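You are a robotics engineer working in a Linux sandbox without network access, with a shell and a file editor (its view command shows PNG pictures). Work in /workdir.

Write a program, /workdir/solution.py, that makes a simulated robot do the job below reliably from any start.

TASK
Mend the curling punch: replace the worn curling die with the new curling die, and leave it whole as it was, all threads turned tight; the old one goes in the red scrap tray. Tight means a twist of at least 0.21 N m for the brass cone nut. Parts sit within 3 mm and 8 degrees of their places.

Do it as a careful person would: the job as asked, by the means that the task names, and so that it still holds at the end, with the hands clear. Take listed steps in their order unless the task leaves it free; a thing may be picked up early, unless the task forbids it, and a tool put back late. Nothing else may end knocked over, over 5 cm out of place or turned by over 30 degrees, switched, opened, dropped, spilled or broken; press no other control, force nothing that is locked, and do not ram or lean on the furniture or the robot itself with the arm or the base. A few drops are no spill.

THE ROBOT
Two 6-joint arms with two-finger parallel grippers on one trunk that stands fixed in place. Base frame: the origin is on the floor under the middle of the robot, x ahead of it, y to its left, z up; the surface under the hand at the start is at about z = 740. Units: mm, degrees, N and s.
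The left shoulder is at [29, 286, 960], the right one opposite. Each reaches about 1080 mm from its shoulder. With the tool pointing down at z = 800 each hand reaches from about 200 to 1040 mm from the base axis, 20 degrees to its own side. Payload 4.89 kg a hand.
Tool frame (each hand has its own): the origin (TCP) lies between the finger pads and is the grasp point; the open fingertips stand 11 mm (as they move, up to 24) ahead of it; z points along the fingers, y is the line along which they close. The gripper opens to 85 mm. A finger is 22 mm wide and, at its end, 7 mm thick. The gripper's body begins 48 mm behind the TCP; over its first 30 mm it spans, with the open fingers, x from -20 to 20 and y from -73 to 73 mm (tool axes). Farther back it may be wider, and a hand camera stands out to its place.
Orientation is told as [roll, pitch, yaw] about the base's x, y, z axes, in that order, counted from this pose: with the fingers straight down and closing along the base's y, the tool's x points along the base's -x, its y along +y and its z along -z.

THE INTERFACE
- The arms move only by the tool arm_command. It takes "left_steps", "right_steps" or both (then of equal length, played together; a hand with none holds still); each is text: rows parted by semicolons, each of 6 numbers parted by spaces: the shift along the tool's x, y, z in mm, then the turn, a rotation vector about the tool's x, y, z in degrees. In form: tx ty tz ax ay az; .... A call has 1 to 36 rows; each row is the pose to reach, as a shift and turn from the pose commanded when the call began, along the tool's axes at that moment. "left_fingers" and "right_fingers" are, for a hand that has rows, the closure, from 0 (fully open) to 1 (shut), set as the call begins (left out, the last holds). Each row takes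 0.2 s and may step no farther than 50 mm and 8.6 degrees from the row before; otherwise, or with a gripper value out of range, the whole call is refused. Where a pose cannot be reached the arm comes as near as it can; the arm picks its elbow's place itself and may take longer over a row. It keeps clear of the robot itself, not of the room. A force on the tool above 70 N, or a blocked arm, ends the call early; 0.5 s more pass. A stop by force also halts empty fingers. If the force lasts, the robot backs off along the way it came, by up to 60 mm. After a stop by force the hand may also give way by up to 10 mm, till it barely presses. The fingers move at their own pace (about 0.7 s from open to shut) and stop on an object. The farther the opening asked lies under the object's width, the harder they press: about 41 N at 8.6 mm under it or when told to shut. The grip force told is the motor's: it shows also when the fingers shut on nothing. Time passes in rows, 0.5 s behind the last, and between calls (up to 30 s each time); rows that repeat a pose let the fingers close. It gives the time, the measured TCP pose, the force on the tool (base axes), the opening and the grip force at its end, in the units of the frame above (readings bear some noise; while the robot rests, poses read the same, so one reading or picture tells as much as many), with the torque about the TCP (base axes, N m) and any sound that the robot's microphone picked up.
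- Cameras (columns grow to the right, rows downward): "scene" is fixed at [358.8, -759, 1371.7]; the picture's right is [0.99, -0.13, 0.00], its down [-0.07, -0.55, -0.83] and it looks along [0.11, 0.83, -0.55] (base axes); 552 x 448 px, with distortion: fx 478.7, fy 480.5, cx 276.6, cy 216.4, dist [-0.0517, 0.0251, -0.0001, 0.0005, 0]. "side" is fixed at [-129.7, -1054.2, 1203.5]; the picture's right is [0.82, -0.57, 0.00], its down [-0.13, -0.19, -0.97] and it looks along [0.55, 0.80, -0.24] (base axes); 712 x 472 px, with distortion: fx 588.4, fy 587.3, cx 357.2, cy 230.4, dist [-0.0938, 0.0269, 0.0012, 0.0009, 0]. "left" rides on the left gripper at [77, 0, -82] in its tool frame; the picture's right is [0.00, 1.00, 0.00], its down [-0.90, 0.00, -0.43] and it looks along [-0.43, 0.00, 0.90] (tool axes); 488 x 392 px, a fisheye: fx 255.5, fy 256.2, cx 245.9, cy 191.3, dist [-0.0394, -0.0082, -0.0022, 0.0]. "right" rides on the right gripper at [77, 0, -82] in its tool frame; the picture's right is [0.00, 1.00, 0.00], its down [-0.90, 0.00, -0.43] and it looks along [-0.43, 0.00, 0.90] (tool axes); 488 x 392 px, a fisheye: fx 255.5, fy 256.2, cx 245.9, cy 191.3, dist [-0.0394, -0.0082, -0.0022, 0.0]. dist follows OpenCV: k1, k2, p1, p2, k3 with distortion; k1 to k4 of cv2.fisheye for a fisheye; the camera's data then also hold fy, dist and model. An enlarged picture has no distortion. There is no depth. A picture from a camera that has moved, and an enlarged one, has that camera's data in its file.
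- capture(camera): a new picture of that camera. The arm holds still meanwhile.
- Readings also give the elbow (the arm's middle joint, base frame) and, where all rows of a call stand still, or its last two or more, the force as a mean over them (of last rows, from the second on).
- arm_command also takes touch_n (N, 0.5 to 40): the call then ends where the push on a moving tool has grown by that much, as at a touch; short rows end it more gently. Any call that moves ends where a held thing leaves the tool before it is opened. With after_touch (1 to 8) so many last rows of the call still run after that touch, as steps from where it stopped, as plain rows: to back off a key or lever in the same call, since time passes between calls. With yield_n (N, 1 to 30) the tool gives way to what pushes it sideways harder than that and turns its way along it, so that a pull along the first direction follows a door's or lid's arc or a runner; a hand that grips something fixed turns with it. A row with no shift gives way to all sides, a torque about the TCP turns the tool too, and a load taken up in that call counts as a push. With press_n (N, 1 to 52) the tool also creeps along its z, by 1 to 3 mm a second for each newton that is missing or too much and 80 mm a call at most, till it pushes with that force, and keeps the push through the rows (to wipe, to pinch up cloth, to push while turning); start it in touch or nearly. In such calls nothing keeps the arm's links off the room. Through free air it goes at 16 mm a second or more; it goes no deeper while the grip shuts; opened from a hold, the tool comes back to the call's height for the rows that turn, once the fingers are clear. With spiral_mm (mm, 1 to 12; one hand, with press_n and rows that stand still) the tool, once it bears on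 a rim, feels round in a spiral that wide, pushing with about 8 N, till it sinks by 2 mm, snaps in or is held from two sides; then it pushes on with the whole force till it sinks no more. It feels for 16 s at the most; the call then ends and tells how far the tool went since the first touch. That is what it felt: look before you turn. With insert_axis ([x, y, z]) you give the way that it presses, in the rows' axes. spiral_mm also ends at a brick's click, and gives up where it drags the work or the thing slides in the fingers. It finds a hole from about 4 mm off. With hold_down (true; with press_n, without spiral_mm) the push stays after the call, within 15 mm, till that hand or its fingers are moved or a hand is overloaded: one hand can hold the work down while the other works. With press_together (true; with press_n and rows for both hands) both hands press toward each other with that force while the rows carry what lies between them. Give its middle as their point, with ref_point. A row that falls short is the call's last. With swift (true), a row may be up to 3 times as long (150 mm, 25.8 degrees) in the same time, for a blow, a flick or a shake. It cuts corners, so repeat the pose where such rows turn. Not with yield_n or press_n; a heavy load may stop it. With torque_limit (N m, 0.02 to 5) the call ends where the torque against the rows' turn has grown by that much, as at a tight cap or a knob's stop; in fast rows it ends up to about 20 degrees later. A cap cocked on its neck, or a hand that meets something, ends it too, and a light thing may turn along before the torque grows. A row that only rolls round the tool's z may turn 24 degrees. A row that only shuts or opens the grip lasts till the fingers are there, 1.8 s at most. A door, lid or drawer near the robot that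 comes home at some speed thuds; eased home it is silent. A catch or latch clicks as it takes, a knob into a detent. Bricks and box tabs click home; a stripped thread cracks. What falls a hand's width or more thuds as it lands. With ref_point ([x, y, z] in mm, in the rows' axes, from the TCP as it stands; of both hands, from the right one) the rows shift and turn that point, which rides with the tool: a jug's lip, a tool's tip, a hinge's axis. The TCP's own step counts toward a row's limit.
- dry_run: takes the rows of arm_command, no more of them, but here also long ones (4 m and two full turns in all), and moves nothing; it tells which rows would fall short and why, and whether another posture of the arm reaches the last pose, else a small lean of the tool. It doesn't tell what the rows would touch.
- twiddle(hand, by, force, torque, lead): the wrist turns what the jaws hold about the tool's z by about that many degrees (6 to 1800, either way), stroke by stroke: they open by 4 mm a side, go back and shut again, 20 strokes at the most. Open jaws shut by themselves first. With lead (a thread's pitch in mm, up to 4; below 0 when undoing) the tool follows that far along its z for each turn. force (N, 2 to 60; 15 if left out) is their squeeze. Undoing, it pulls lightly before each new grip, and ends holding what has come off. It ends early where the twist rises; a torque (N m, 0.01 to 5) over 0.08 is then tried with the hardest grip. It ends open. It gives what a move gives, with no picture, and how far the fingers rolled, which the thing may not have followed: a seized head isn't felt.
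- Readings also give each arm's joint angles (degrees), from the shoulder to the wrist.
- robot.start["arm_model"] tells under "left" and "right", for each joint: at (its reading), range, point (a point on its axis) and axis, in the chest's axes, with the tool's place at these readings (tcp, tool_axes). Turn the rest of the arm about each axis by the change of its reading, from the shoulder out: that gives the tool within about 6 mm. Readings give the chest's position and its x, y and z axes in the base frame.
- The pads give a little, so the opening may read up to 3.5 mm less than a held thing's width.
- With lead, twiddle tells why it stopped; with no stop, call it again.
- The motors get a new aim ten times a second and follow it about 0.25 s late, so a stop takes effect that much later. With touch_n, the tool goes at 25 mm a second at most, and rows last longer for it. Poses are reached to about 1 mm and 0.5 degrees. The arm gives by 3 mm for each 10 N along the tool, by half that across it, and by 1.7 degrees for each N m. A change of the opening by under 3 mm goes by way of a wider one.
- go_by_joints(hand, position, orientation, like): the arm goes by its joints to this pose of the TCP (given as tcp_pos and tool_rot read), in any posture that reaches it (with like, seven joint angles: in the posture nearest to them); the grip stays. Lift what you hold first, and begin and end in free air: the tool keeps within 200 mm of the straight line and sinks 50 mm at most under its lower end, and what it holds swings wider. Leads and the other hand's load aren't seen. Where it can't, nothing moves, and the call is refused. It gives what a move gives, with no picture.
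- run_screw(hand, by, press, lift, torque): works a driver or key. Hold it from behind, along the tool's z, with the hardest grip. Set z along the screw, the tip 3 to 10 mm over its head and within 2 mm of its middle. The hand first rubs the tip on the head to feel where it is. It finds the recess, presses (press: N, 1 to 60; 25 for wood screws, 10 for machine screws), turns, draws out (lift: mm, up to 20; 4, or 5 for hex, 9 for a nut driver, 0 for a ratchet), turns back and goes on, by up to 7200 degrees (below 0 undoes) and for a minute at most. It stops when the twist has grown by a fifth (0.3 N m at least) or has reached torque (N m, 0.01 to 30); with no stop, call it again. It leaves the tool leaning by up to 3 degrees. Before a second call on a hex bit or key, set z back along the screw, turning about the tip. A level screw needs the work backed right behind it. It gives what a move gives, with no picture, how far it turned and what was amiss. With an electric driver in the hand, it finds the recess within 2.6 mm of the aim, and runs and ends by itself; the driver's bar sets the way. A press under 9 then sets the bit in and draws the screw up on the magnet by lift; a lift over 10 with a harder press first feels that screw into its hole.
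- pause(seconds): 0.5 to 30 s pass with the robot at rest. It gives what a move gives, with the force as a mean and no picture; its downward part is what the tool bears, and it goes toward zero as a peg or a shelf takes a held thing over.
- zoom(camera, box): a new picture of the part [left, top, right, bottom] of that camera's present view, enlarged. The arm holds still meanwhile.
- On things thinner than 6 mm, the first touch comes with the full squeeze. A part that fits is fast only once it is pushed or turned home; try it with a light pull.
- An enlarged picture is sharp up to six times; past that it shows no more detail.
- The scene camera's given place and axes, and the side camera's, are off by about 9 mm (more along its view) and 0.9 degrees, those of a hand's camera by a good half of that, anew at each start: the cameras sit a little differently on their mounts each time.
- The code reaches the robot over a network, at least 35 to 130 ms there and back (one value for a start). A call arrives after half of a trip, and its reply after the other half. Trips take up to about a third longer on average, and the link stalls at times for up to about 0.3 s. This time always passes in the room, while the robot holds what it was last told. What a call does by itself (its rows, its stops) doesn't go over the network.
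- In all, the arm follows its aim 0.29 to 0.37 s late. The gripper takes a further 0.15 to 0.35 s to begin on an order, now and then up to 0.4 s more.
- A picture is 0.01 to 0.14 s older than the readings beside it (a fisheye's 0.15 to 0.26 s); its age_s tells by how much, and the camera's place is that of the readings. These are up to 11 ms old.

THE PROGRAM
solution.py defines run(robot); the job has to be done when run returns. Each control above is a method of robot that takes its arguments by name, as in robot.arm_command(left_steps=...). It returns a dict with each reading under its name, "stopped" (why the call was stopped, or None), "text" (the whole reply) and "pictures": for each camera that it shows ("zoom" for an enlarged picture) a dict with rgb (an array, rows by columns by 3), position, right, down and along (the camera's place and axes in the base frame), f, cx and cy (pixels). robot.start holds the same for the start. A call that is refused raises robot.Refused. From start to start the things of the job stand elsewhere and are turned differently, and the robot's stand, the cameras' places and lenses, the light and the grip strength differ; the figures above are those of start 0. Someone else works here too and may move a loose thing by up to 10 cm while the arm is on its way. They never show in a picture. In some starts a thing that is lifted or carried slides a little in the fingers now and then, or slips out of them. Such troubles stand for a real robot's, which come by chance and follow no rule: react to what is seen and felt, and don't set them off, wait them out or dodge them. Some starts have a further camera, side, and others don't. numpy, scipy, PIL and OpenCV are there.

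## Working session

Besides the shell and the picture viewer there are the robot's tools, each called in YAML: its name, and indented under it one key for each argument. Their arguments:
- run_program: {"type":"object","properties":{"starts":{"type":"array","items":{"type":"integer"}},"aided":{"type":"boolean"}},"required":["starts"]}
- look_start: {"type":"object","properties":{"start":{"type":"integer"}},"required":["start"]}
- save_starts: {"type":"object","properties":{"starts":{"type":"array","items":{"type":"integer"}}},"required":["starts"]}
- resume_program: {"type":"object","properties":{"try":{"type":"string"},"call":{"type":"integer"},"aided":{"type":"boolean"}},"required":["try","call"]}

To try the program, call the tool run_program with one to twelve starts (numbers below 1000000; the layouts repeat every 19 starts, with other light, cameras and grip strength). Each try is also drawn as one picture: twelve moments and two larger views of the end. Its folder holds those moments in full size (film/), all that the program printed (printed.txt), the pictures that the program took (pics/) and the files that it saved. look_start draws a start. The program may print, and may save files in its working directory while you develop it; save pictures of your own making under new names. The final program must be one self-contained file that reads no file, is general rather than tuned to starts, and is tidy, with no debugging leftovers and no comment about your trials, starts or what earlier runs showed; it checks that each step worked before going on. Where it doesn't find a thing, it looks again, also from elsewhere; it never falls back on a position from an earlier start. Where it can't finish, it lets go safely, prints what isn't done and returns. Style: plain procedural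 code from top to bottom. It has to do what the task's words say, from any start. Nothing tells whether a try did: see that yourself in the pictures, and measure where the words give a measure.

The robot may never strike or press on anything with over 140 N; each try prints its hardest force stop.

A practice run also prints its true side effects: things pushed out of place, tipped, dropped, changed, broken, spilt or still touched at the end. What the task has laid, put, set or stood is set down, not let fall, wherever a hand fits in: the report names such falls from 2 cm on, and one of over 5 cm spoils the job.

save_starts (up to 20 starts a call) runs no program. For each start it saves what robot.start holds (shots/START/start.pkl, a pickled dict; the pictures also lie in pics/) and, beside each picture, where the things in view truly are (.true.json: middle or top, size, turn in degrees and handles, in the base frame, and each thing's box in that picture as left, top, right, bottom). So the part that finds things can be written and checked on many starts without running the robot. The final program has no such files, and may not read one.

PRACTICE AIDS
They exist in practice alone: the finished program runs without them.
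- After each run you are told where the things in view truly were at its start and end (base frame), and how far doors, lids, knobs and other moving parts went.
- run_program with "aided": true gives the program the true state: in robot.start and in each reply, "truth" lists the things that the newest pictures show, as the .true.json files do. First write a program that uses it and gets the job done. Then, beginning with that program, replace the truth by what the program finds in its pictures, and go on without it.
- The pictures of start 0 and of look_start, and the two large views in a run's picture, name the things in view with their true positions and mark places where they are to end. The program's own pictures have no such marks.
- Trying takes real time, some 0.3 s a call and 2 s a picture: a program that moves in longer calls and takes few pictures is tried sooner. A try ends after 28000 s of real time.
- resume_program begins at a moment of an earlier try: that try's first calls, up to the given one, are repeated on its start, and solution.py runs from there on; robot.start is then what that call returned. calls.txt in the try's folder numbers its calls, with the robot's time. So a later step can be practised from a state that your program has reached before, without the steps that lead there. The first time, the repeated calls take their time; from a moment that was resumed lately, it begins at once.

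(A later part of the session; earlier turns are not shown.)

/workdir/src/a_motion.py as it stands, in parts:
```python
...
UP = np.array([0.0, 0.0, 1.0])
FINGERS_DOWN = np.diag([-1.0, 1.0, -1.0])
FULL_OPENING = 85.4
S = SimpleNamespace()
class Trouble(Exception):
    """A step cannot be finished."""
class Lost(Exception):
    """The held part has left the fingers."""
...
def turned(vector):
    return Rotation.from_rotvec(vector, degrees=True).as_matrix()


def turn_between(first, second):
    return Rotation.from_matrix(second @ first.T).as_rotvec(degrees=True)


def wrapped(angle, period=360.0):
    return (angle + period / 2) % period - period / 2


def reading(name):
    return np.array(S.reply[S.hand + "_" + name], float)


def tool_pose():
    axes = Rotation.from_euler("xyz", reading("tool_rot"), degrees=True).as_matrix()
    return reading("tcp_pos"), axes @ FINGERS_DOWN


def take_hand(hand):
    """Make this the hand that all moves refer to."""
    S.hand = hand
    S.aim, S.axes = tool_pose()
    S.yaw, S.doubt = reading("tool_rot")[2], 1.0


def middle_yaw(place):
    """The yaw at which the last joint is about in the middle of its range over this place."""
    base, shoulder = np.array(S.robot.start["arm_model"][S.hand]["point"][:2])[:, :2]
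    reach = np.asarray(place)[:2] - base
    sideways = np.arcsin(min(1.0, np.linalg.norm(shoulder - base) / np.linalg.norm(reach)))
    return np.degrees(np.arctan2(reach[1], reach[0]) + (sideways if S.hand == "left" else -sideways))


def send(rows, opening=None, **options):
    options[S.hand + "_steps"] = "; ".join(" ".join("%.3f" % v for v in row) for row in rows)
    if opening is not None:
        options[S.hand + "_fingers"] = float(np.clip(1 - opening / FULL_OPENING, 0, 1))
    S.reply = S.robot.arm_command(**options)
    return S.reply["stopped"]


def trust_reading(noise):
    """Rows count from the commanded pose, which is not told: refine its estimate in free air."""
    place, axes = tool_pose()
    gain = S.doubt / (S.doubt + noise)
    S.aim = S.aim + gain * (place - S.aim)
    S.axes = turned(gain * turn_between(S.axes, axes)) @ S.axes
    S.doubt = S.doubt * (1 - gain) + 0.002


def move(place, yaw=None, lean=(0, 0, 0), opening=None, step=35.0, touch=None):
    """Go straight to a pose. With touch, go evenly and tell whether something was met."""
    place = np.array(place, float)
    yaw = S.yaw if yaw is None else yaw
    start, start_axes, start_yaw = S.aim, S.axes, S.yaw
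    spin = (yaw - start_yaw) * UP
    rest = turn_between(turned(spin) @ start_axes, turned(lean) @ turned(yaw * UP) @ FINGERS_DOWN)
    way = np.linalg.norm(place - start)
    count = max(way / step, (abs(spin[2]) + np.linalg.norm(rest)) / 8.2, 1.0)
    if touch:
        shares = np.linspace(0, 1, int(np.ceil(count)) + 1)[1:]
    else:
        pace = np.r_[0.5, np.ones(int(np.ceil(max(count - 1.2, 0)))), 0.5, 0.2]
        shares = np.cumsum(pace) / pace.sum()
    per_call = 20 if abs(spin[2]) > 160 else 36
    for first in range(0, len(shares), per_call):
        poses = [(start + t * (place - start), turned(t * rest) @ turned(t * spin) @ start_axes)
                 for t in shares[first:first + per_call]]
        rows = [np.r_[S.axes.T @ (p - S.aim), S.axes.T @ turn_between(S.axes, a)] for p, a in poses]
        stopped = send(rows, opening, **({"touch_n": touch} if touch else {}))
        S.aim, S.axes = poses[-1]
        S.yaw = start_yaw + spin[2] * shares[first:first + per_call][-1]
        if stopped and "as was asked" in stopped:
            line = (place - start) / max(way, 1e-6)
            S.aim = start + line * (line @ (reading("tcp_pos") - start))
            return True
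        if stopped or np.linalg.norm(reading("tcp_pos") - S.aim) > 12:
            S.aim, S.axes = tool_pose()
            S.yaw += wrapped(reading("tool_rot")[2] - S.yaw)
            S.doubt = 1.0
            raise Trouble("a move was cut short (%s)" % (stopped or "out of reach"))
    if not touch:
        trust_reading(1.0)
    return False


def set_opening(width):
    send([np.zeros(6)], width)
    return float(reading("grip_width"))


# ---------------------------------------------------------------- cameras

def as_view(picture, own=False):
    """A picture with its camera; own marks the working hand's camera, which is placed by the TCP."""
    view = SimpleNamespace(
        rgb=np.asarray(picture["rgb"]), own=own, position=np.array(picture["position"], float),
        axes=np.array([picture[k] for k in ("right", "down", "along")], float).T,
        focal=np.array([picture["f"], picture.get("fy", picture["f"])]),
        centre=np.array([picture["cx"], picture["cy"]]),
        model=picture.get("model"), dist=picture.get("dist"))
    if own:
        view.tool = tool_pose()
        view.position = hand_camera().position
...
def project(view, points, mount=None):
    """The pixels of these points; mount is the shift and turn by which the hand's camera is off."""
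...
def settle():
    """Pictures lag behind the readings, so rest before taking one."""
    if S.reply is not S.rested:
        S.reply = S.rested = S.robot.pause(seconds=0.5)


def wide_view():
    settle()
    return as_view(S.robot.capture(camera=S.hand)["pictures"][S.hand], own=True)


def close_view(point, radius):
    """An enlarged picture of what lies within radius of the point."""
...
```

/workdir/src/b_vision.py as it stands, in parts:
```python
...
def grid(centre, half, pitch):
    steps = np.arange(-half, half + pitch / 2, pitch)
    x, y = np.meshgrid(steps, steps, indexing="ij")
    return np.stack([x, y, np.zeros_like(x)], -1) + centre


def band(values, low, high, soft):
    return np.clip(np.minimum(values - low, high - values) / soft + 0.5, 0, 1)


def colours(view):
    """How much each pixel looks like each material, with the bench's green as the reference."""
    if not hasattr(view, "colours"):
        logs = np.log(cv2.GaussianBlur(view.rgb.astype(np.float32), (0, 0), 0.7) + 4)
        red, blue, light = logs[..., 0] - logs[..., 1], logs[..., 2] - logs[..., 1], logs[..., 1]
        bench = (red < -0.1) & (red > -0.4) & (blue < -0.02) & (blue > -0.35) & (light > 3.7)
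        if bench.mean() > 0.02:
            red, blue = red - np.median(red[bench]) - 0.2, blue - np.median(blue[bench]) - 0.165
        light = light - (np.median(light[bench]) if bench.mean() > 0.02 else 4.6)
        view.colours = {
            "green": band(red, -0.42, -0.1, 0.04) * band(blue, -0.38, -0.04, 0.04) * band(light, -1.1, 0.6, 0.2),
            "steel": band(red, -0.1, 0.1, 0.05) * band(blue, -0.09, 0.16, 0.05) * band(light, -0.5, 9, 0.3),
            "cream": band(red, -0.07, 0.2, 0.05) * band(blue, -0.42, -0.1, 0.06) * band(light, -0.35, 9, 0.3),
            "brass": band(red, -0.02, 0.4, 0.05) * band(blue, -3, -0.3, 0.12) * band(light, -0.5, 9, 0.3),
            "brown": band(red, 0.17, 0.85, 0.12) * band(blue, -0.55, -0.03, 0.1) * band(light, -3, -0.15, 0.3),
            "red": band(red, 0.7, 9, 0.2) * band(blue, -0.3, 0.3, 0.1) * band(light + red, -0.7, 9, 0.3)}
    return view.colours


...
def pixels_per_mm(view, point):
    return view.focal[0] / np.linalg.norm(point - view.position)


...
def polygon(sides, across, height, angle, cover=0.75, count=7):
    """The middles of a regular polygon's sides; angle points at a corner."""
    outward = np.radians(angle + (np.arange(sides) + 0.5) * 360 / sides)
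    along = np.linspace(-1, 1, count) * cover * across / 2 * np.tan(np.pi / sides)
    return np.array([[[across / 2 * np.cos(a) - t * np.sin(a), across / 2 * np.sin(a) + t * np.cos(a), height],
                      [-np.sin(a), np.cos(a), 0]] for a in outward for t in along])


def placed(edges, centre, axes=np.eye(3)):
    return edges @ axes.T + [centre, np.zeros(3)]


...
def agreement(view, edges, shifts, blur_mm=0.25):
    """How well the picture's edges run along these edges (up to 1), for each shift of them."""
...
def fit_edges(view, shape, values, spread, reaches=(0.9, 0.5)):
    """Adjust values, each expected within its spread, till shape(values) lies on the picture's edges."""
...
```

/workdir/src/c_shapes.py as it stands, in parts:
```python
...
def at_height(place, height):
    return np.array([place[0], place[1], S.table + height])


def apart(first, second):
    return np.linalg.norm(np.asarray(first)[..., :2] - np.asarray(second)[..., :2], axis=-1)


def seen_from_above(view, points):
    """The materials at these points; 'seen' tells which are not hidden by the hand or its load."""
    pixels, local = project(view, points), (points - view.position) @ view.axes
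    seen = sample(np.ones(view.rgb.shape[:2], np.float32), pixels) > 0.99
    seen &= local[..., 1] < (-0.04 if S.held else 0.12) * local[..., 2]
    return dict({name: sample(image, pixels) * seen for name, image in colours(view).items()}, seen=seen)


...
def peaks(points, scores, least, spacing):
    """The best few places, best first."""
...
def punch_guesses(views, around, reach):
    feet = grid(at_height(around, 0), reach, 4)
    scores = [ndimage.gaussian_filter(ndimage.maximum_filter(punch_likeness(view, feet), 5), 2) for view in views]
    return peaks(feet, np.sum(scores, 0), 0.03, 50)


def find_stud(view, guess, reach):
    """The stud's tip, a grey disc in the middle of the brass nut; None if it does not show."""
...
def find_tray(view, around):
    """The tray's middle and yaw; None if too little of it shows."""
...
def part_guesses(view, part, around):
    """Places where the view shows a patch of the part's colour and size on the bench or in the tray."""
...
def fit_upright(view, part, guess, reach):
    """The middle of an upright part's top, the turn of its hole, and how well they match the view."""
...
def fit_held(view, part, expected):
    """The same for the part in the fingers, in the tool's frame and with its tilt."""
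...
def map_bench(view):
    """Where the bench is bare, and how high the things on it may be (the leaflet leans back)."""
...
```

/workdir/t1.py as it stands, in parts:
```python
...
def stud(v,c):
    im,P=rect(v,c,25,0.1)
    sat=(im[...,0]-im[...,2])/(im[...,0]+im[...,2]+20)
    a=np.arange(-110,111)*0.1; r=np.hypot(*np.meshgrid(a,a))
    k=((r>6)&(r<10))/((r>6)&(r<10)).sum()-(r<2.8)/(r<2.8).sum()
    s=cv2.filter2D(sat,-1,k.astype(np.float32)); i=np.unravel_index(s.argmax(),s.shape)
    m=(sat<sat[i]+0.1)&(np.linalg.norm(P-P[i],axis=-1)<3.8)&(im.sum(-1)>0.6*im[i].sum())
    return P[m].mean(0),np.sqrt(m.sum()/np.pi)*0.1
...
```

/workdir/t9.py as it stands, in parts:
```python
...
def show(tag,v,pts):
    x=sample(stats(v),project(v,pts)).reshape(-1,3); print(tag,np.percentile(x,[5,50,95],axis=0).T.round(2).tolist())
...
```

```bash
cd /workdir; python3 - <<'E'
s=open('src/b_vision.py').read()
s=s.replace('''band(red, 0.17, 0.85, 0.12) * band(blue, -0.55, -0.03, 0.1) * band(light, -3, -0.15, 0.3)''','''band(red, 0.15, 0.62, 0.1) * band(blue, -0.8, -0.12, 0.06) * band(light, -3, -0.05, 0.3)''')
s=s.replace('''band(red, 0.7, 9, 0.2) * band(blue, -0.3, 0.3, 0.1) * band(light + red, -0.7, 9, 0.3)''','''band(red, 0.42, 9, 0.1) * band(blue, -0.18, 0.2, 0.06) * band(light + red, -0.7, 9, 0.3)''')
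open('src/b_vision.py','w').write(s)
s=open('src/a_motion.py').read()
old=s[s.index('def trust_reading'):s.index('def move(')]
new='''def trust_reading(noise):
    """Rows count from the commanded pose, which is not told: refine its estimate in free air."""
    place, axes = tool_pose()
    gain = S.doubt / (S.doubt + noise)
    S.aim = S.aim + gain * (place - S.aim)
    S.axes = turned(gain * turn_between(S.axes, axes)) @ S.axes
    S.doubt = S.doubt * (1 - gain) + 0.002


def aim_at_reading():
    S.aim, S.axes = tool_pose()
    S.yaw += wrapped(reading("tool_rot")[2] - S.yaw)
    S.doubt = 1.0


def check_grip():
    if S.held and reading("grip_width") < 2 * S.held.radius - 12:
        aim_at_reading()
        raise Lost()


'''
s=s.replace(old,new)
old=s[s.index('        if stopped and "as was asked" in stopped:'):s.index('def set_opening')]
new='''        if stopped and "as was asked" in stopped:
            line = (place - start) / max(way, 1e-6)
            S.aim = start + line * (line @ (reading("tcp_pos") - start))
            check_grip()
            return True
        if stopped or np.linalg.norm(reading("tcp_pos") - S.aim) > 12:
            S.reply = S.robot.pause(seconds=1)
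            aim_at_reading()
            check_grip()
            raise Trouble("a move was cut short (%s)" % (stopped or "out of reach"))
        check_grip()
    if not touch:
        trust_reading(1.0)
    return False


def roll(angle, rise=0.0, pace=20.0, **options):
    """Turn about the fingers' line, anticlockwise as seen from above; tells why it stopped early."""
    count = int(np.ceil(abs(angle) / pace))
    joint = reading("joint angles")[-1]
    shares = np.r_[np.arange(1, count + 1) / count, 1]
    stopped = send([[0, 0, -rise * t, 0, 0, -angle * t] for t in shares], **options)
    if stopped:
        rough = S.yaw + reading("joint angles")[-1] - joint
        share = (rough + wrapped(reading("tool_rot")[2] - rough) - S.yaw) / angle
        angle, rise = share * angle, share * rise
    S.aim, S.axes, S.yaw = S.aim - rise * S.axes[:, 2], S.axes @ turned(-angle * UP), S.yaw + angle
    return stopped


'''
s=s.replace(old,new)
open('src/a_motion.py','w').write(s)
E
cat > src/d_work.py <<'E'


# ---------------------------------------------------------------- finding things

LOOKOUT, TRAVEL, HOVER = 390.0, 172.0, 70.0


def travel(place, yaw, height=TRAVEL, opening=None):
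    """Go up clear of the spindle, across, and then to this height over the place."""
    level = max(height, TRAVEL)
    if apart(place, S.aim) > 20 and S.aim[2] < S.table + TRAVEL - 3:
        move(at_height(S.aim, level))
    if apart(place, S.aim) > 20 and height < TRAVEL:
        move(at_height(place, level), yaw, opening=opening)
    move(at_height(place, height), yaw, opening=opening)


def choose_hand(place):
    hand, other, side = ("left", "right", -1) if place[1] > -30 else ("right", "left", 1)
    if hand != S.hand:
        take_hand(other)
        move(at_height(S.aim, LOOKOUT))
        move(at_height([450, 520 * side], LOOKOUT), 0)
        take_hand(hand)
        move(at_height(S.aim, LOOKOUT), opening=FULL_OPENING)


def punch_places():
    """Likely places of the punch: by the first pictures, then by looking along the bench."""
    yield from punch_guesses([as_view(picture) for picture in S.robot.start["pictures"].values()], [600, 0], 500)
    for place in ([480, 0], [480, 300], [480, -300], [750, 150], [750, -150]):
        choose_hand(place)
        travel(place, 0, LOOKOUT)
        yield from punch_guesses([wide_view()], place, 300)[:1]


def calibrate(views, tips, guess):
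    """Find the stud and the error of the camera's mount from several views of the stud's tip."""
    pixels = [project(view, tip) for view, tip in zip(views, tips)]

    def misfit(values):
        off = [(project(view, values[6:], values[:6]) - pixel) / pixels_per_mm(view, guess) / 0.1
               for view, pixel in zip(views, pixels)]
        return np.r_[np.ravel(off), values[:3] / 4, values[3:6] / 0.5, (values[8] - S.table - STUD_TIP) / 5]

    result = least_squares(misfit, np.r_[S.mount, guess])
    S.mount, S.stud = result.x[:6], result.x[6:]
    return [tip + (S.stud - tip) for tip in tips], np.abs(result.fun[:-7]).max() * 0.1


def measure_stud():
    """Look at the stud from several sides; tells whether it was seen and the views agree."""
    views, pixels, middle = [], [], middle_yaw(S.stud)
    for yaw, distance, lean in ((None, 260, 0), (0, 130, 0), (0, 50, 20), (0, 50, -20), (90, 45, 0), (-90, 45, 0),
                                (0, 35, 0)):
        lean = turned(middle * UP) @ [lean, 0, 0]
        move(S.stud + turned(lean) @ (distance * UP), 0 if yaw is None else middle + yaw, lean)
        view = close_view(S.stud - 15 * UP, 45)
        tip = find_stud(view, S.stud, 18)
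        if tip is None and len(views) < 2:
            return False
        if tip is None:
            continue
        views.append(view)
        pixels.append(project(view, tip))

        def misfit(values):
            off = [(project(v, values[6:], values[:6]) - pixel) / pixels_per_mm(v, tip) / 0.1
                   for v, pixel in zip(views, pixels)]
            return np.r_[np.ravel(off), values[:3] / 4, values[3:6] / 0.5, (values[8] - S.table - STUD_TIP) / 4]

        result = least_squares(misfit, np.r_[S.mount, S.stud])
        S.mount, S.stud = result.x[:6], result.x[6:]
    return len(views) >= 6 and np.abs(result.fun[:-7]).max() < 8


def find_punch():
    for guess in punch_places():
        choose_hand(guess)
        S.mount = np.zeros(6)
        travel(guess, 0, LOOKOUT)
        for foot in punch_guesses([wide_view()], guess, 70)[:1]:
            S.stud = at_height(foot, STUD_TIP)
            if measure_stud():
                S.table = S.stud[2] - STUD_TIP
                for part in (NUT, CONE, WORN):
                    part.top = at_height(S.stud, part.seat)
                return
    raise Trouble("the punch was not found")


def lookouts(around):
    """Wide views of the bench round this place, each from another side."""
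    for shift, yaw in (([0, 0], 0), ([110, 60], 0), ([-40, 170], -40), ([-40, -170], 40), ([-80, 0], 0)):
        travel(around[:2] + shift, yaw, LOOKOUT)
        yield wide_view()


def survey():
    view = next(lookouts(S.stud))
    S.bench = map_bench(view)
    S.tray = find_tray(view, S.stud) or S.tray
    return view


def clear_yaw(place, opening, yaws=range(-180, 180, 15), ignore=0.0):
    """Of these yaws, the one that leaves the hand most room at this place, and the room that is missing."""
    half = opening / 2
    hand = np.array([[x * ahead, y * side, z] for ahead in (-1, 0, 1) for side in (-1, 1) for x, y, z in
                     ((11, half + 7, 22), (13, half + 22, -8), (20, 73, -35), (20, 50, -35), (38, 38, -78))]
                    + [[x, y, -62] for x in (55, 80, 100) for y in (-22, 22)])
    distance = apart(S.bench.points, place)
    near = (distance < 140) & (distance > ignore) & (S.bench.heights > 0)
    cells, tops = S.bench.points[near], S.table + S.bench.heights[near]
    middle, options = middle_yaw(place), []
    for yaw in middle + wrapped(np.array(yaws) - middle):
        points = place + hand @ (turned(yaw * UP) @ FINGERS_DOWN).T
        room = np.where(tops > points[:, 2:] - 6, apart(points[:, None], cells), 20).min(initial=20)
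        options.append((12 * (20 - room) + abs(yaw) + 999 * (abs(yaw - middle) > 150), yaw, 20 - room))
    return min(options)[1:]


def part_places(part):
    """Where the part may be: where it was last, and then what wide views show."""
    if part.top is not None:
        yield part.top
    for view in lookouts(S.stud):
        for guess in part_guesses(view, part, S.stud):
            S.bench = map_bench(view)
            yield guess + TRAY_FLOOR * UP * in_tray(guess)


def in_tray(place):
    return S.tray is not None and np.abs((place - S.tray.place) @ turned(S.tray.yaw * UP))[:2].max() < 40


def on_punch(place):
    return apart(place, S.stud) < 10


def look_at(part, guess, reach=16):
    found = fit_upright(close_view(guess, part.radius + reach + 4), part, guess, reach)
    if found.match > 0.45:
        part.top, part.spin = found.top, found.spin
    return found.match > 0.45


# ---------------------------------------------------------------- taking and setting down

def pick(part):
    """Find the part, grip it and lift it clear of everything."""
    for guess in part_places(part):
        yaw = 0 if on_punch(guess) else clear_yaw(guess + part.hold * UP, part.opening, ignore=part.radius + 12)[0]
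        travel(guess, yaw, opening=part.opening)
        if not look_at(part, guess):
            continue
        if on_punch(guess):
            part.top[:2] = S.stud[:2]
        else:
            travel(part.top, yaw, HOVER)
            if not look_at(part, part.top, 8):
                continue
        move([*part.top[:2], S.aim[2]])
        if not move(part.top + part.hold * UP, step=5, touch=6) and grip(part):
            return lift()
        set_opening(part.opening)
        move(at_height(S.aim, TRAVEL), step=10)
    raise Trouble("the %s was not found or could not be gripped" % part.name)


def grip(part):
    if abs(set_opening(0) - 2 * part.radius) < 4:
        S.held = part
    return S.held is not None


def release(opening):
    S.held = None
    set_opening(opening)


def lift():
    if on_punch(S.aim):
        if move(at_height(S.aim, TRAVEL), step=5, touch=20):
            raise Trouble("the %s sticks on the spindle" % S.held.name)
    else:
        move(at_height(S.aim, TRAVEL), step=20)


def look_in_hand():
    """See how the part sits in the fingers; it may have slid."""
    part = S.held
    settle()
    check_grip()
    place, axes = tool_pose()
    expected = np.array([0.0, 0.0, part.hold])
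    S.hold = fit_held(close_view(place + axes @ (expected + 3 * UP), part.radius + 14), part, expected)


def bring(top, yaw, **options):
    """Move the held part, upright, till the middle of its top is at this place."""
    axes = turned(yaw * UP) @ FINGERS_DOWN
    lean = np.degrees(np.cross(axes @ S.hold.axes[:, 2], UP))
    return move(top - turned(lean) @ axes @ S.hold.top, yaw, lean, **options)


def held_top():
    place, axes = tool_pose()
    return place + axes @ S.hold.top


def set_down(place, floor, opening):
    """Lower the held part till it stands and let go; False if it met something higher than the floor."""
    part, top = S.held, at_height(place, floor + S.held.height)
    bring(top + 32 * UP, S.yaw, step=25)
    if not (bring(top + 8 * UP, S.yaw, step=4, touch=4) or bring(top - 12 * UP, S.yaw, step=1.5, touch=4)):
        raise Trouble("the %s did not come to stand" % part.name)
    if held_top()[2] > top[2] + 10:
        lift()
        return False
    part.top = top
    release(opening)
    move([*S.aim[:2], S.table + HOVER], step=12)
    return True


def bare_spots(part):
    """Bare places on the bench with room for the hand, the handiest first."""
    distance = apart(S.bench.points, S.stud)
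    scores = np.minimum(S.bench.room, 85) - 0.2 * distance + 60
    scores *= (S.bench.room > 45) & (distance > 110) & (apart(S.bench.points, np.zeros(2)) > 280)
    return peaks(S.bench.points, scores, 0, 60)


def put_on_bench(part):
    for spot in bare_spots(part):
        yaw, cramped = clear_yaw(at_height(spot, part.height + part.hold), part.opening)
        if cramped > 8:
            continue
        travel(spot, yaw)
        points = grid(spot, 44, 4)
        looks = seen_from_above(wide_view(), points)
        if looks["green"][looks["seen"] & (apart(points, spot) < 44)].mean() < 0.85:
            continue
        look_in_hand()
        if set_down(spot, 0, part.opening):
            return look_at(part, part.top, 8)
    raise Trouble("there is no bare place for the %s" % part.name)


def tray_views():
    """Views of the tray's last place from just beside it, and then of the whole bench."""
    if S.tray:
        yaw = tray_yaw()
        travel(S.tray.place + turned(yaw * UP) @ [25, 0, 0], yaw)
        yield wide_view()
    yield from lookouts(S.stud)


def tray_yaw():
    return clear_yaw(at_height(S.tray.place, 28), 68, S.tray.yaw + np.arange(45, 360, 90), ignore=72)[0]


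def put_in_tray(part):
    for attempt in range(6):
        last = S.tray
        S.tray = next(filter(None, (find_tray(view, S.stud) for view in tray_views())), None)
        if S.tray is None:
            break
        if last and apart(last.place, S.tray.place) < 10:
            travel(S.tray.place, tray_yaw())
            look_in_hand()
            if set_down(S.tray.place, TRAY_FLOOR, 68):
                return look_at(part, part.top, 12)
    raise Trouble("the scrap tray was not found")


# ---------------------------------------------------------------- the spindle

def measure_seat():
    """The turn of the hexagon that carries the die; the worn die's hole gave it roughly."""
    travel(S.stud, 0, opening=FULL_OPENING)
    view = close_view(at_height(S.stud, 70), 24)

    def seat(values):
        return placed(np.concatenate([polygon(6, 18, height, values[0]) for height in (62, 75.5)]),
                      at_height(S.stud[:2] + values[1:], 0))

    spin = max(S.seat_spin + np.arange(-6, 7), key=lambda s: agreement(view, seat([s, 0, 0]), np.zeros(3), 0.4)[0])
    S.seat_spin = fit_edges(view, seat, [spin, 0, 0], [2, 0.3, 0.3])[0]


def put_on_spindle(part):
    """Lower the held part over the spindle down to its seat; the nut only down to its thread."""
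    seat = at_height(S.stud, part.seat + (7 if part is NUT else 0))
    above = at_height(S.stud, STUD_TIP + part.height + 8)
    travel(S.stud, S.yaw)
    for attempt in range(5):
        look_in_hand()
        yaw = wrapped(S.seat_spin - S.hold.spin, 60) if part.hexed else 0
        if attempt == 0:
            move(S.aim, yaw)
            bring(above, yaw, step=5)
        else:
            bring([*S.stud[:2], held_top()[2]], yaw, step=1)
        bring(seat - 4 * UP, yaw, step=2, touch=5)
        if held_top()[2] > seat[2] + 2 and attempt > 0:
            send([np.zeros(6)] * 2, press_n=10, spiral_mm=3)
            aim_at_reading()
            bring(seat - 4 * UP, yaw, step=2, touch=5)
        if held_top()[2] < seat[2] + 2:
            part.top = seat
            release(part.opening)
            move(at_height(S.aim, TRAVEL), step=10)
            return look_at(part, seat, 4) and apart(part.top, S.stud) < 1.5
        move(S.aim + 5 * UP, step=2)
    raise Trouble("the %s does not go down the spindle" % part.name)


def grip_nut(yaw):
    """Swing the open hand to this yaw and grip the nut on the stud."""
    set_opening(42)
    if abs(yaw - S.yaw) > 1:
        roll(yaw - S.yaw, pace=24)
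    trust_reading(1.0)
    if move(NUT.top + NUT.hold * UP, yaw, step=4, touch=8) or abs(set_opening(0) - 2 * NUT.radius) > 4:
        raise Trouble("the nut could not be gripped on the stud")


def nut_holds():
    """Try the gripped nut with a light pull."""
    start = S.aim
    send([[0, 0, -1], [0, 0, -2], [0, 0, -3], [0, 0, -3], [0, 0, -3], [0, 0, -3]] @ np.eye(3, 6))
    pull = -reading("ft_force")[2]
    send([[0, 0, 1.5, 0, 0, 0], [0, 0, 3, 0, 0, 0]])
    return pull > 3


def unscrew_nut():
    NUT.top = at_height(S.stud, NUT.seat)
    travel(S.stud, 0)
    for stroke in range(14):
        grip_nut(middle_yaw(S.stud) - 150)
        if roll(300, rise=300 / 360):
            raise Trouble("the nut does not turn")
        NUT.top[2] += 300 / 360
        if not nut_holds():
            S.held = NUT
            if not move(at_height(S.aim, TRAVEL), step=2, touch=8):
                return
            S.held = None
    raise Trouble("the nut does not come off")


def nut_height():
    """How far the nut's top stands over the height it has when it is home."""
    set_opening(NUT.opening)
    move(at_height(S.stud, TRAVEL), step=10)
    view = close_view(at_height(S.stud, NUT.seat + 3), 26)
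    rings = placed(NUT.rings, at_height(S.stud, NUT.seat))
    heights = np.arange(-3, 12, 0.25)
    height = heights[agreement(view, rings, heights[:, None] * UP).argmax()]
    NUT.top = at_height(S.stud, NUT.seat + height)
    return height


def screw_nut_home():
    nut_height()
    for stroke in range(14):
        grip_nut(middle_yaw(S.stud) + 150)
        before = S.yaw
        if stroke < 2:
            stopped = roll(-300, press_n=4, torque_limit=0.12)
            S.aim[2] = reading("tcp_pos")[2]
        else:
            stopped = roll(-300, rise=-300 / 360, torque_limit=0.12)
        NUT.top[2] += (S.yaw - before) / 360
        if stopped:
            break
    nut_height()
    for torque in (0.3, 0.3, 0.36):
        grip_nut(middle_yaw(S.stud) + 40)
        roll(-68, pace=2, torque_limit=torque)
    nut_height()


# ---------------------------------------------------------------- the job

def carry(part, put):
    """Pick the part and put it; pick it again if it is lost on the way or does not end as it should."""
    for attempt in range(6):
        try:
            if S.held is None:
                pick(part)
            if put(part):
                return
        except Lost:
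            release(part.opening)
            part.top = None
    raise Trouble("the %s could not be placed" % part.name)


def take_nut_off():
    survey()
    unscrew_nut()
    carry(NUT, put_on_bench)


def take_cone_off():
    survey()
    carry(CONE, put_on_bench)


def scrap_worn_die():
    survey()
    travel(S.stud, 0, opening=WORN.opening)
    look_at(WORN, WORN.top)
    S.seat_spin = WORN.spin
    carry(WORN, put_in_tray)


def fit_new_die():
    measure_seat()
    carry(NEW, put_on_spindle)


def fit_cone():
    survey()
    carry(CONE, put_on_spindle)


def fit_nut():
    survey()
    carry(NUT, put_on_spindle)
    screw_nut_home()


def run(robot):
    S.robot, S.reply, S.rested = robot, robot.start, None
    S.hand, S.held, S.tray, S.table, S.mount = None, None, None, 740.0, np.zeros(6)
    NEW.top = None
    steps = [find_punch, take_nut_off, take_cone_off, scrap_worn_die, fit_new_die, fit_cone, fit_nut, survey]
    for number, step in enumerate(steps):
        try:
            step()
        except (Trouble, Lost, robot.Refused) as trouble:
            print("Stopped: %s. Not done: %s." % (trouble, ", ".join(s.__name__ for s in steps[number:])))
            return
    print("The punch is mended.")
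E
python3 - <<'E'
s=open('/workdir/src/d_work.py').read()
s=s[:s.index('def calibrate(')]+s[s.index('def measure_stud'):]
open('/workdir/src/d_work.py','w').write(s)
E
cat > src/dev.py <<'E'


# ---- development harness
import pickle as _pk, time as _tm, builtins as _bi, sys as _sys, traceback as _tb
def _short(ts):
    return ' | '.join('%s %d %d %d y%d t%d' % (t['name'][:5], *t['centre'], t['yaw'], t['tilt']) for t in ts or [] if 'centre' in t and ('cone' in t['name'] or 'die' in t['name'] or 'tray' in t['name']))
class _Proxy:
    def __init__(s, robot):
        s._r = robot; s.start = robot.start; s.Refused = robot.Refused; s.truth = robot.start.get('truth'); s.n = 0
        s.f = open('log.txt', 'w'); s.t0 = _tm.time()
        _pk.dump(dict(robot.start), open('start.pkl', 'wb'))
    def __getattr__(s, name):
        def call(**kw):
            r = getattr(s._r, name)(**kw); s.n += 1
            fr = _sys._getframe(1); names = []
            while fr and len(names) < 6:
                if fr.f_code.co_name not in ('send', 'call', 'run', '<module>', '<listcomp>', '<genexpr>') and not fr.f_code.co_name.startswith('_'): names.append(fr.f_code.co_name)
                fr = fr.f_back
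            h = getattr(S, 'hand', 'left') or 'left'
            if r.get('truth') and r.get('pictures'): s.truth = r['truth']
            who = '<'.join(names[:4])
            if name in ('zoom', 'capture'):
                pic = list(r['pictures'].values())[0]
                st = {k: v for k, v in S.__dict__.items() if k in ('mount', 'stud', 'table', 'tray', 'seat_spin')}
                _pk.dump(dict(pic=pic, who=names, reply={k: v for k, v in S.reply.items() if k not in ('pictures', 'truth')}, truth=r.get('truth'), hand=h, camera=kw['camera'], mount=getattr(S, 'mount', None), state=st, held=S.held and S.held.name), open('v%03d.pkl' % s.n, 'wb'))
                s.f.write('#%d %s %s %s\n' % (s.n, name, who, _short(r.get('truth'))))
            elif name != 'pause' or r.get('stopped') or 'sound' in r['text']:
                extra = [l for l in r['text'].split('\n') if not l.startswith(('left_', 'right_', 'chest', 'clock', 'left joints', 'right joints'))]
                s.f.write('#%d %s t=%s p=%s r=%s F=%s T=%s w=%s g=%s %s\n' % (s.n, who, r.get('clock'), r.get(h + '_tcp_pos'), r.get(h + '_tool_rot'), r.get(h + '_ft_force'), r.get(h + '_ft_torque'), r.get(h + '_grip_width'), r.get(h + '_gripper_force'), ' '.join(extra)[:260]))
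            s.f.flush()
            return r
        return call
def log(*a):
    np.set_printoptions(precision=2, suppress=True, linewidth=200)
    _bi.print('   >>', *a, file=S.robot.f, flush=True)
def _fmt(r):
    if isinstance(r, SimpleNamespace): return ' '.join('%s=%s' % (k, _fmt(np.degrees(v[:2, 2]) if k == 'axes' else v)) for k, v in r.__dict__.items() if k != 'part')
    if isinstance(r, (list, tuple)): return '[' + ', '.join(_fmt(x) for x in r) + ']'
    if isinstance(r, (float, np.floating)): return '%.2f' % r
    if isinstance(r, np.ndarray): return str(np.round(r, 2).tolist())
    return str(r)
def _wrap(name, after=None):
    f = globals().get(name)
    if f is None: return
    def _w(*a, **k):
        r = f(*a, **k); log(name, *[x.name for x in a if hasattr(x, 'name')], _fmt(r), after() if after else ''); return r
    _w.__name__ = name
    globals()[name] = _w
for _n in 'fit_upright fit_held fit_lying find_tray part_guesses punch_guesses clear_yaw nut_height nut_holds bare_spots'.split(): _wrap(_n)
_wrap('measure_stud', lambda: _fmt([S.stud, S.mount])); _wrap('measure_seat', lambda: _fmt(S.seat_spin))
_run = run
def run(robot):
    try: _run(_Proxy(robot))
    except Exception: _tb.print_exc(file=_sys.stdout)
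    print('robot time', S.reply.get('clock'), 'real %.0f' % (_tm.time() - S.robot.t0))
E
cat > mk.sh <<'E'
#!/bin/bash
cd /workdir; if [ "$1" = final ]; then cat src/[a-h]_*.py > solution.py; else cat src/[a-h]_*.py src/dev.py $1 > solution.py; fi; python3 -m py_compile solution.py && wc -l solution.py
E
chmod +x mk.sh; ./mk.sh; python3 -m pyflakes solution.py 2>&1 | head
```

```text
998 solution.py
python3.13: No module named pyflakes
```

run_program:
  starts: [0,1,2,3]
  aided: true

```text
start 0: the program ran to its end; ended at 352 s after 192 calls; force stops 0; side effects: none; picture: runs/013_start0/film.png
truly, at the start (base frame, mm): new curling die middle [467.0, 134.0, 748.0], turned 66.0 degrees; nylon pilot cone middle [485.0, -90.0, 835.0], turned -90.0 degrees; brass cone nut middle [485.0, -90.0, 861.0], turned -90.0 degrees; worn curling die middle [485.0, -90.0, 810.0], turned -90.0 degrees; red scrap tray top [397.0, -187.0, 744.0], turned -59.0 degrees; five-cup stack middle [700.0, -480.0, 773.0], turned -140.0 degrees; brass ejector middle [579.0, 295.0, 774.0], turned -90.0 degrees; brass ejector middle [637.0, 295.0, 774.0], turned -90.0 degrees; five-cup stack middle [805.0, -470.0, 773.0], turned -90.0 degrees; brass ejector middle [695.0, 295.0, 774.0], turned -90.0 degrees; five-cup stack middle [670.0, -575.0, 773.0], turned -70.0 degrees; five-cup stack middle [775.0, -565.0, 773.0], turned -15.0 degrees; brass ejector middle [753.0, 295.0, 774.0], turned -90.0 degrees; curling punch leaflet middle [780.0, -32.0, 873.0], turned -81.0 degrees; nylon cup mould middle [595.0, 378.0, 764.0], turned -90.0 degrees; nylon cup mould middle [692.0, 378.0, 764.0], turned -90.0 degrees
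truly, at the end (base frame, mm): 
Stopped: the worn die was not found or could not be gripped. Not done: scrap_worn_die, fit_new_die, fit_cone, fit_nut, survey.
robot time 352.1 real 375

start 1: the program ran to its end; ended at 646 s after 362 calls; force stops 0; side effects: none; picture: runs/013_start1/film.png
truly, at the start (base frame, mm): new curling die middle [413.0, 49.0, 748.0], turned -65.0 degrees; nylon pilot cone middle [385.0, -90.0, 835.0], turned -90.0 degrees; brass cone nut middle [385.0, -90.0, 861.0], turned -90.0 degrees; worn curling die middle [385.0, -90.0, 810.0], turned -90.0 degrees; red scrap tray top [383.0, -218.0, 744.0], turned -75.0 degrees; curling punch leaflet middle [650.0, -49.0, 873.0], turned -98.0 degrees; brass ejector middle [537.0, 295.0, 774.0], turned -90.0 degrees; brass ejector middle [595.0, 295.0, 774.0], turned -90.0 degrees; brass ejector middle [479.0, 295.0, 774.0], turned -90.0 degrees; brass ejector middle [653.0, 295.0, 774.0], turned -90.0 degrees; five-cup stack middle [600.0, -480.0, 773.0], turned -140.0 degrees; brass ejector middle [711.0, 295.0, 774.0], turned -90.0 degrees; five-cup stack middle [705.0, -470.0, 773.0], turned -90.0 degrees; five-cup stack middle [570.0, -575.0, 773.0], turned -70.0 degrees; nylon cup mould middle [592.0, 378.0, 764.0], turned -90.0 degrees; nylon cup mould middle [495.0, 378.0, 764.0], turned -90.0 degrees
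truly, at the end (base frame, mm): new curling die middle [385.0, -90.0, 810.0], turned -88.0 degrees; nylon pilot cone middle [385.0, -90.0, 835.0], turned -91.0 degrees; brass cone nut middle [385.0, -90.0, 861.0], turned -63.0 degrees; worn curling die middle [383.0, -219.0, 752.0], turned -120.0 degrees; red scrap tray top [383.0, -218.0, 744.0], turned -75.0 degrees; nylon cup mould middle [495.0, 475.0, 764.0], turned -90.0 degrees; nylon cup mould middle [495.0, 378.0, 764.0], turned -90.0 degrees; nylon cup mould middle [592.0, 475.0, 764.0], turned -90.0 degrees; curling punch leaflet middle [650.0, -49.0, 873.0], turned -98.0 degrees; red scrap tray middle [383.0, -218.0, 751.0], turned -75.0 degrees; brass ejector middle [479.0, 295.0, 774.0], turned -90.0 degrees; brass ejector middle [537.0, 295.0, 774.0], turned -90.0 degrees; nylon cup mould middle [592.0, 378.0, 764.0], turned -90.0 degrees; brass ejector middle [595.0, 295.0, 774.0], turned -90.0 degrees; nylon cup mould middle [689.0, 475.0, 764.0], turned -90.0 degrees
The punch is mended.
robot time 645.4 real 742

start 2: the program ran to its end; ended at 556 s after 313 calls; force stops 0; side effects: none; picture: runs/013_start2/film.png
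truly, at the start (base frame, mm): new curling die middle [313.0, 177.0, 748.0], turned 102.0 degrees; nylon pilot cone middle [385.0, 60.0, 835.0], turned -90.0 degrees; brass cone nut middle [385.0, 60.0, 861.0], turned -90.0 degrees; worn curling die middle [385.0, 60.0, 810.0], turned -90.0 degrees; red scrap tray top [418.0, -40.0, 744.0], turned -106.0 degrees; curling punch leaflet middle [635.0, 153.0, 873.0], turned -98.0 degrees; brass ejector middle [537.0, 445.0, 774.0], turned -90.0 degrees; brass ejector middle [595.0, 445.0, 774.0], turned -90.0 degrees; brass ejector middle [479.0, 445.0, 774.0], turned -90.0 degrees; five-cup stack middle [600.0, -330.0, 773.0], turned -140.0 degrees; brass ejector middle [653.0, 445.0, 774.0], turned -90.0 degrees; red scrap tray middle [418.0, -40.0, 751.0], turned -106.0 degrees; five-cup stack middle [705.0, -320.0, 773.0], turned -90.0 degrees; brass ejector middle [711.0, 445.0, 774.0], turned -90.0 degrees; nylon cup mould middle [495.0, 528.0, 764.0], turned -90.0 degrees; five-cup stack middle [570.0, -425.0, 773.0], turned -70.0 degrees
truly, at the end (base frame, mm): new curling die middle [385.0, 60.0, 810.0], turned 89.0 degrees; nylon pilot cone middle [385.0, 60.0, 835.0], turned -90.0 degrees; brass cone nut middle [385.0, 60.0, 861.0], turned 23.0 degrees; worn curling die middle [418.0, -40.0, 752.0], turned -63.0 degrees; red scrap tray top [418.0, -40.0, 744.0], turned -106.0 degrees; five-cup stack middle [570.0, -425.0, 773.0], turned -70.0 degrees; red scrap tray middle [418.0, -40.0, 751.0], turned -106.0 degrees; curling punch leaflet middle [635.0, 153.0, 873.0], turned -98.0 degrees; five-cup stack middle [600.0, -330.0, 773.0], turned -140.0 degrees; five-cup stack middle [675.0, -415.0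, 773.0], turned -15.0 degrees
The punch is mended.
robot time 555.9 real 612

start 3: the program ran to its end; ended at 528 s after 301 calls; force stops 0; side effects: none; picture: runs/013_start3/film.png
truly, at the start (base frame, mm): new curling die middle [432.0, 70.0, 748.0], turned -169.0 degrees; nylon pilot cone middle [435.0, -40.0, 835.0], turned -90.0 degrees; brass cone nut middle [435.0, -40.0, 861.0], turned -90.0 degrees; worn curling die middle [435.0, -40.0, 810.0], turned -90.0 degrees; red scrap tray top [438.0, -169.0, 744.0], turned -87.0 degrees; curling punch leaflet middle [662.0, 15.0, 873.0], turned -86.0 degrees; brass ejector middle [529.0, 345.0, 774.0], turned -90.0 degrees; brass ejector middle [587.0, 345.0, 774.0], turned -90.0 degrees; brass ejector middle [645.0, 345.0, 774.0], turned -90.0 degrees; brass ejector middle [703.0, 345.0, 774.0], turned -90.0 degrees; brass ejector middle [761.0, 345.0, 774.0], turned -90.0 degrees; nylon cup mould middle [545.0, 428.0, 764.0], turned -90.0 degrees; red scrap tray middle [438.0, -169.0, 751.0], turned -87.0 degrees; nylon cup mould middle [642.0, 428.0, 764.0], turned -90.0 degrees; five-cup stack middle [650.0, -430.0, 773.0], turned -140.0 degrees; blue clamp bell middle [745.0, 424.0, 765.0], turned -90.0 degrees
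truly, at the end (base frame, mm): new curling die middle [435.0, -40.0, 810.0], turned -149.0 degrees; nylon pilot cone middle [435.0, -40.0, 835.0], turned -91.0 degrees; brass cone nut middle [435.0, -40.0, 861.0], turned -60.0 degrees; worn curling die middle [438.0, -171.0, 752.0], turned -45.0 degrees; red scrap tray top [438.0, -169.0, 744.0], turned -87.0 degrees; curling punch leaflet middle [662.0, 15.0, 873.0], turned -86.0 degrees; nylon cup mould middle [545.0, 525.0, 764.0], turned -90.0 degrees; brass ejector middle [529.0, 345.0, 774.0], turned -90.0 degrees; nylon cup mould middle [545.0, 428.0, 764.0], turned -90.0 degrees; red scrap tray middle [438.0, -169.0, 751.0], turned -87.0 degrees; brass ejector middle [587.0, 345.0, 774.0], turned -90.0 degrees; nylon cup mould middle [642.0, 525.0, 764.0], turned -90.0 degrees; nylon cup mould middle [642.0, 428.0, 764.0], turned -90.0 degrees; brass ejector middle [645.0, 345.0, 774.0], turned -90.0 degrees
The punch is mended.
robot time 528.3 real 597
```

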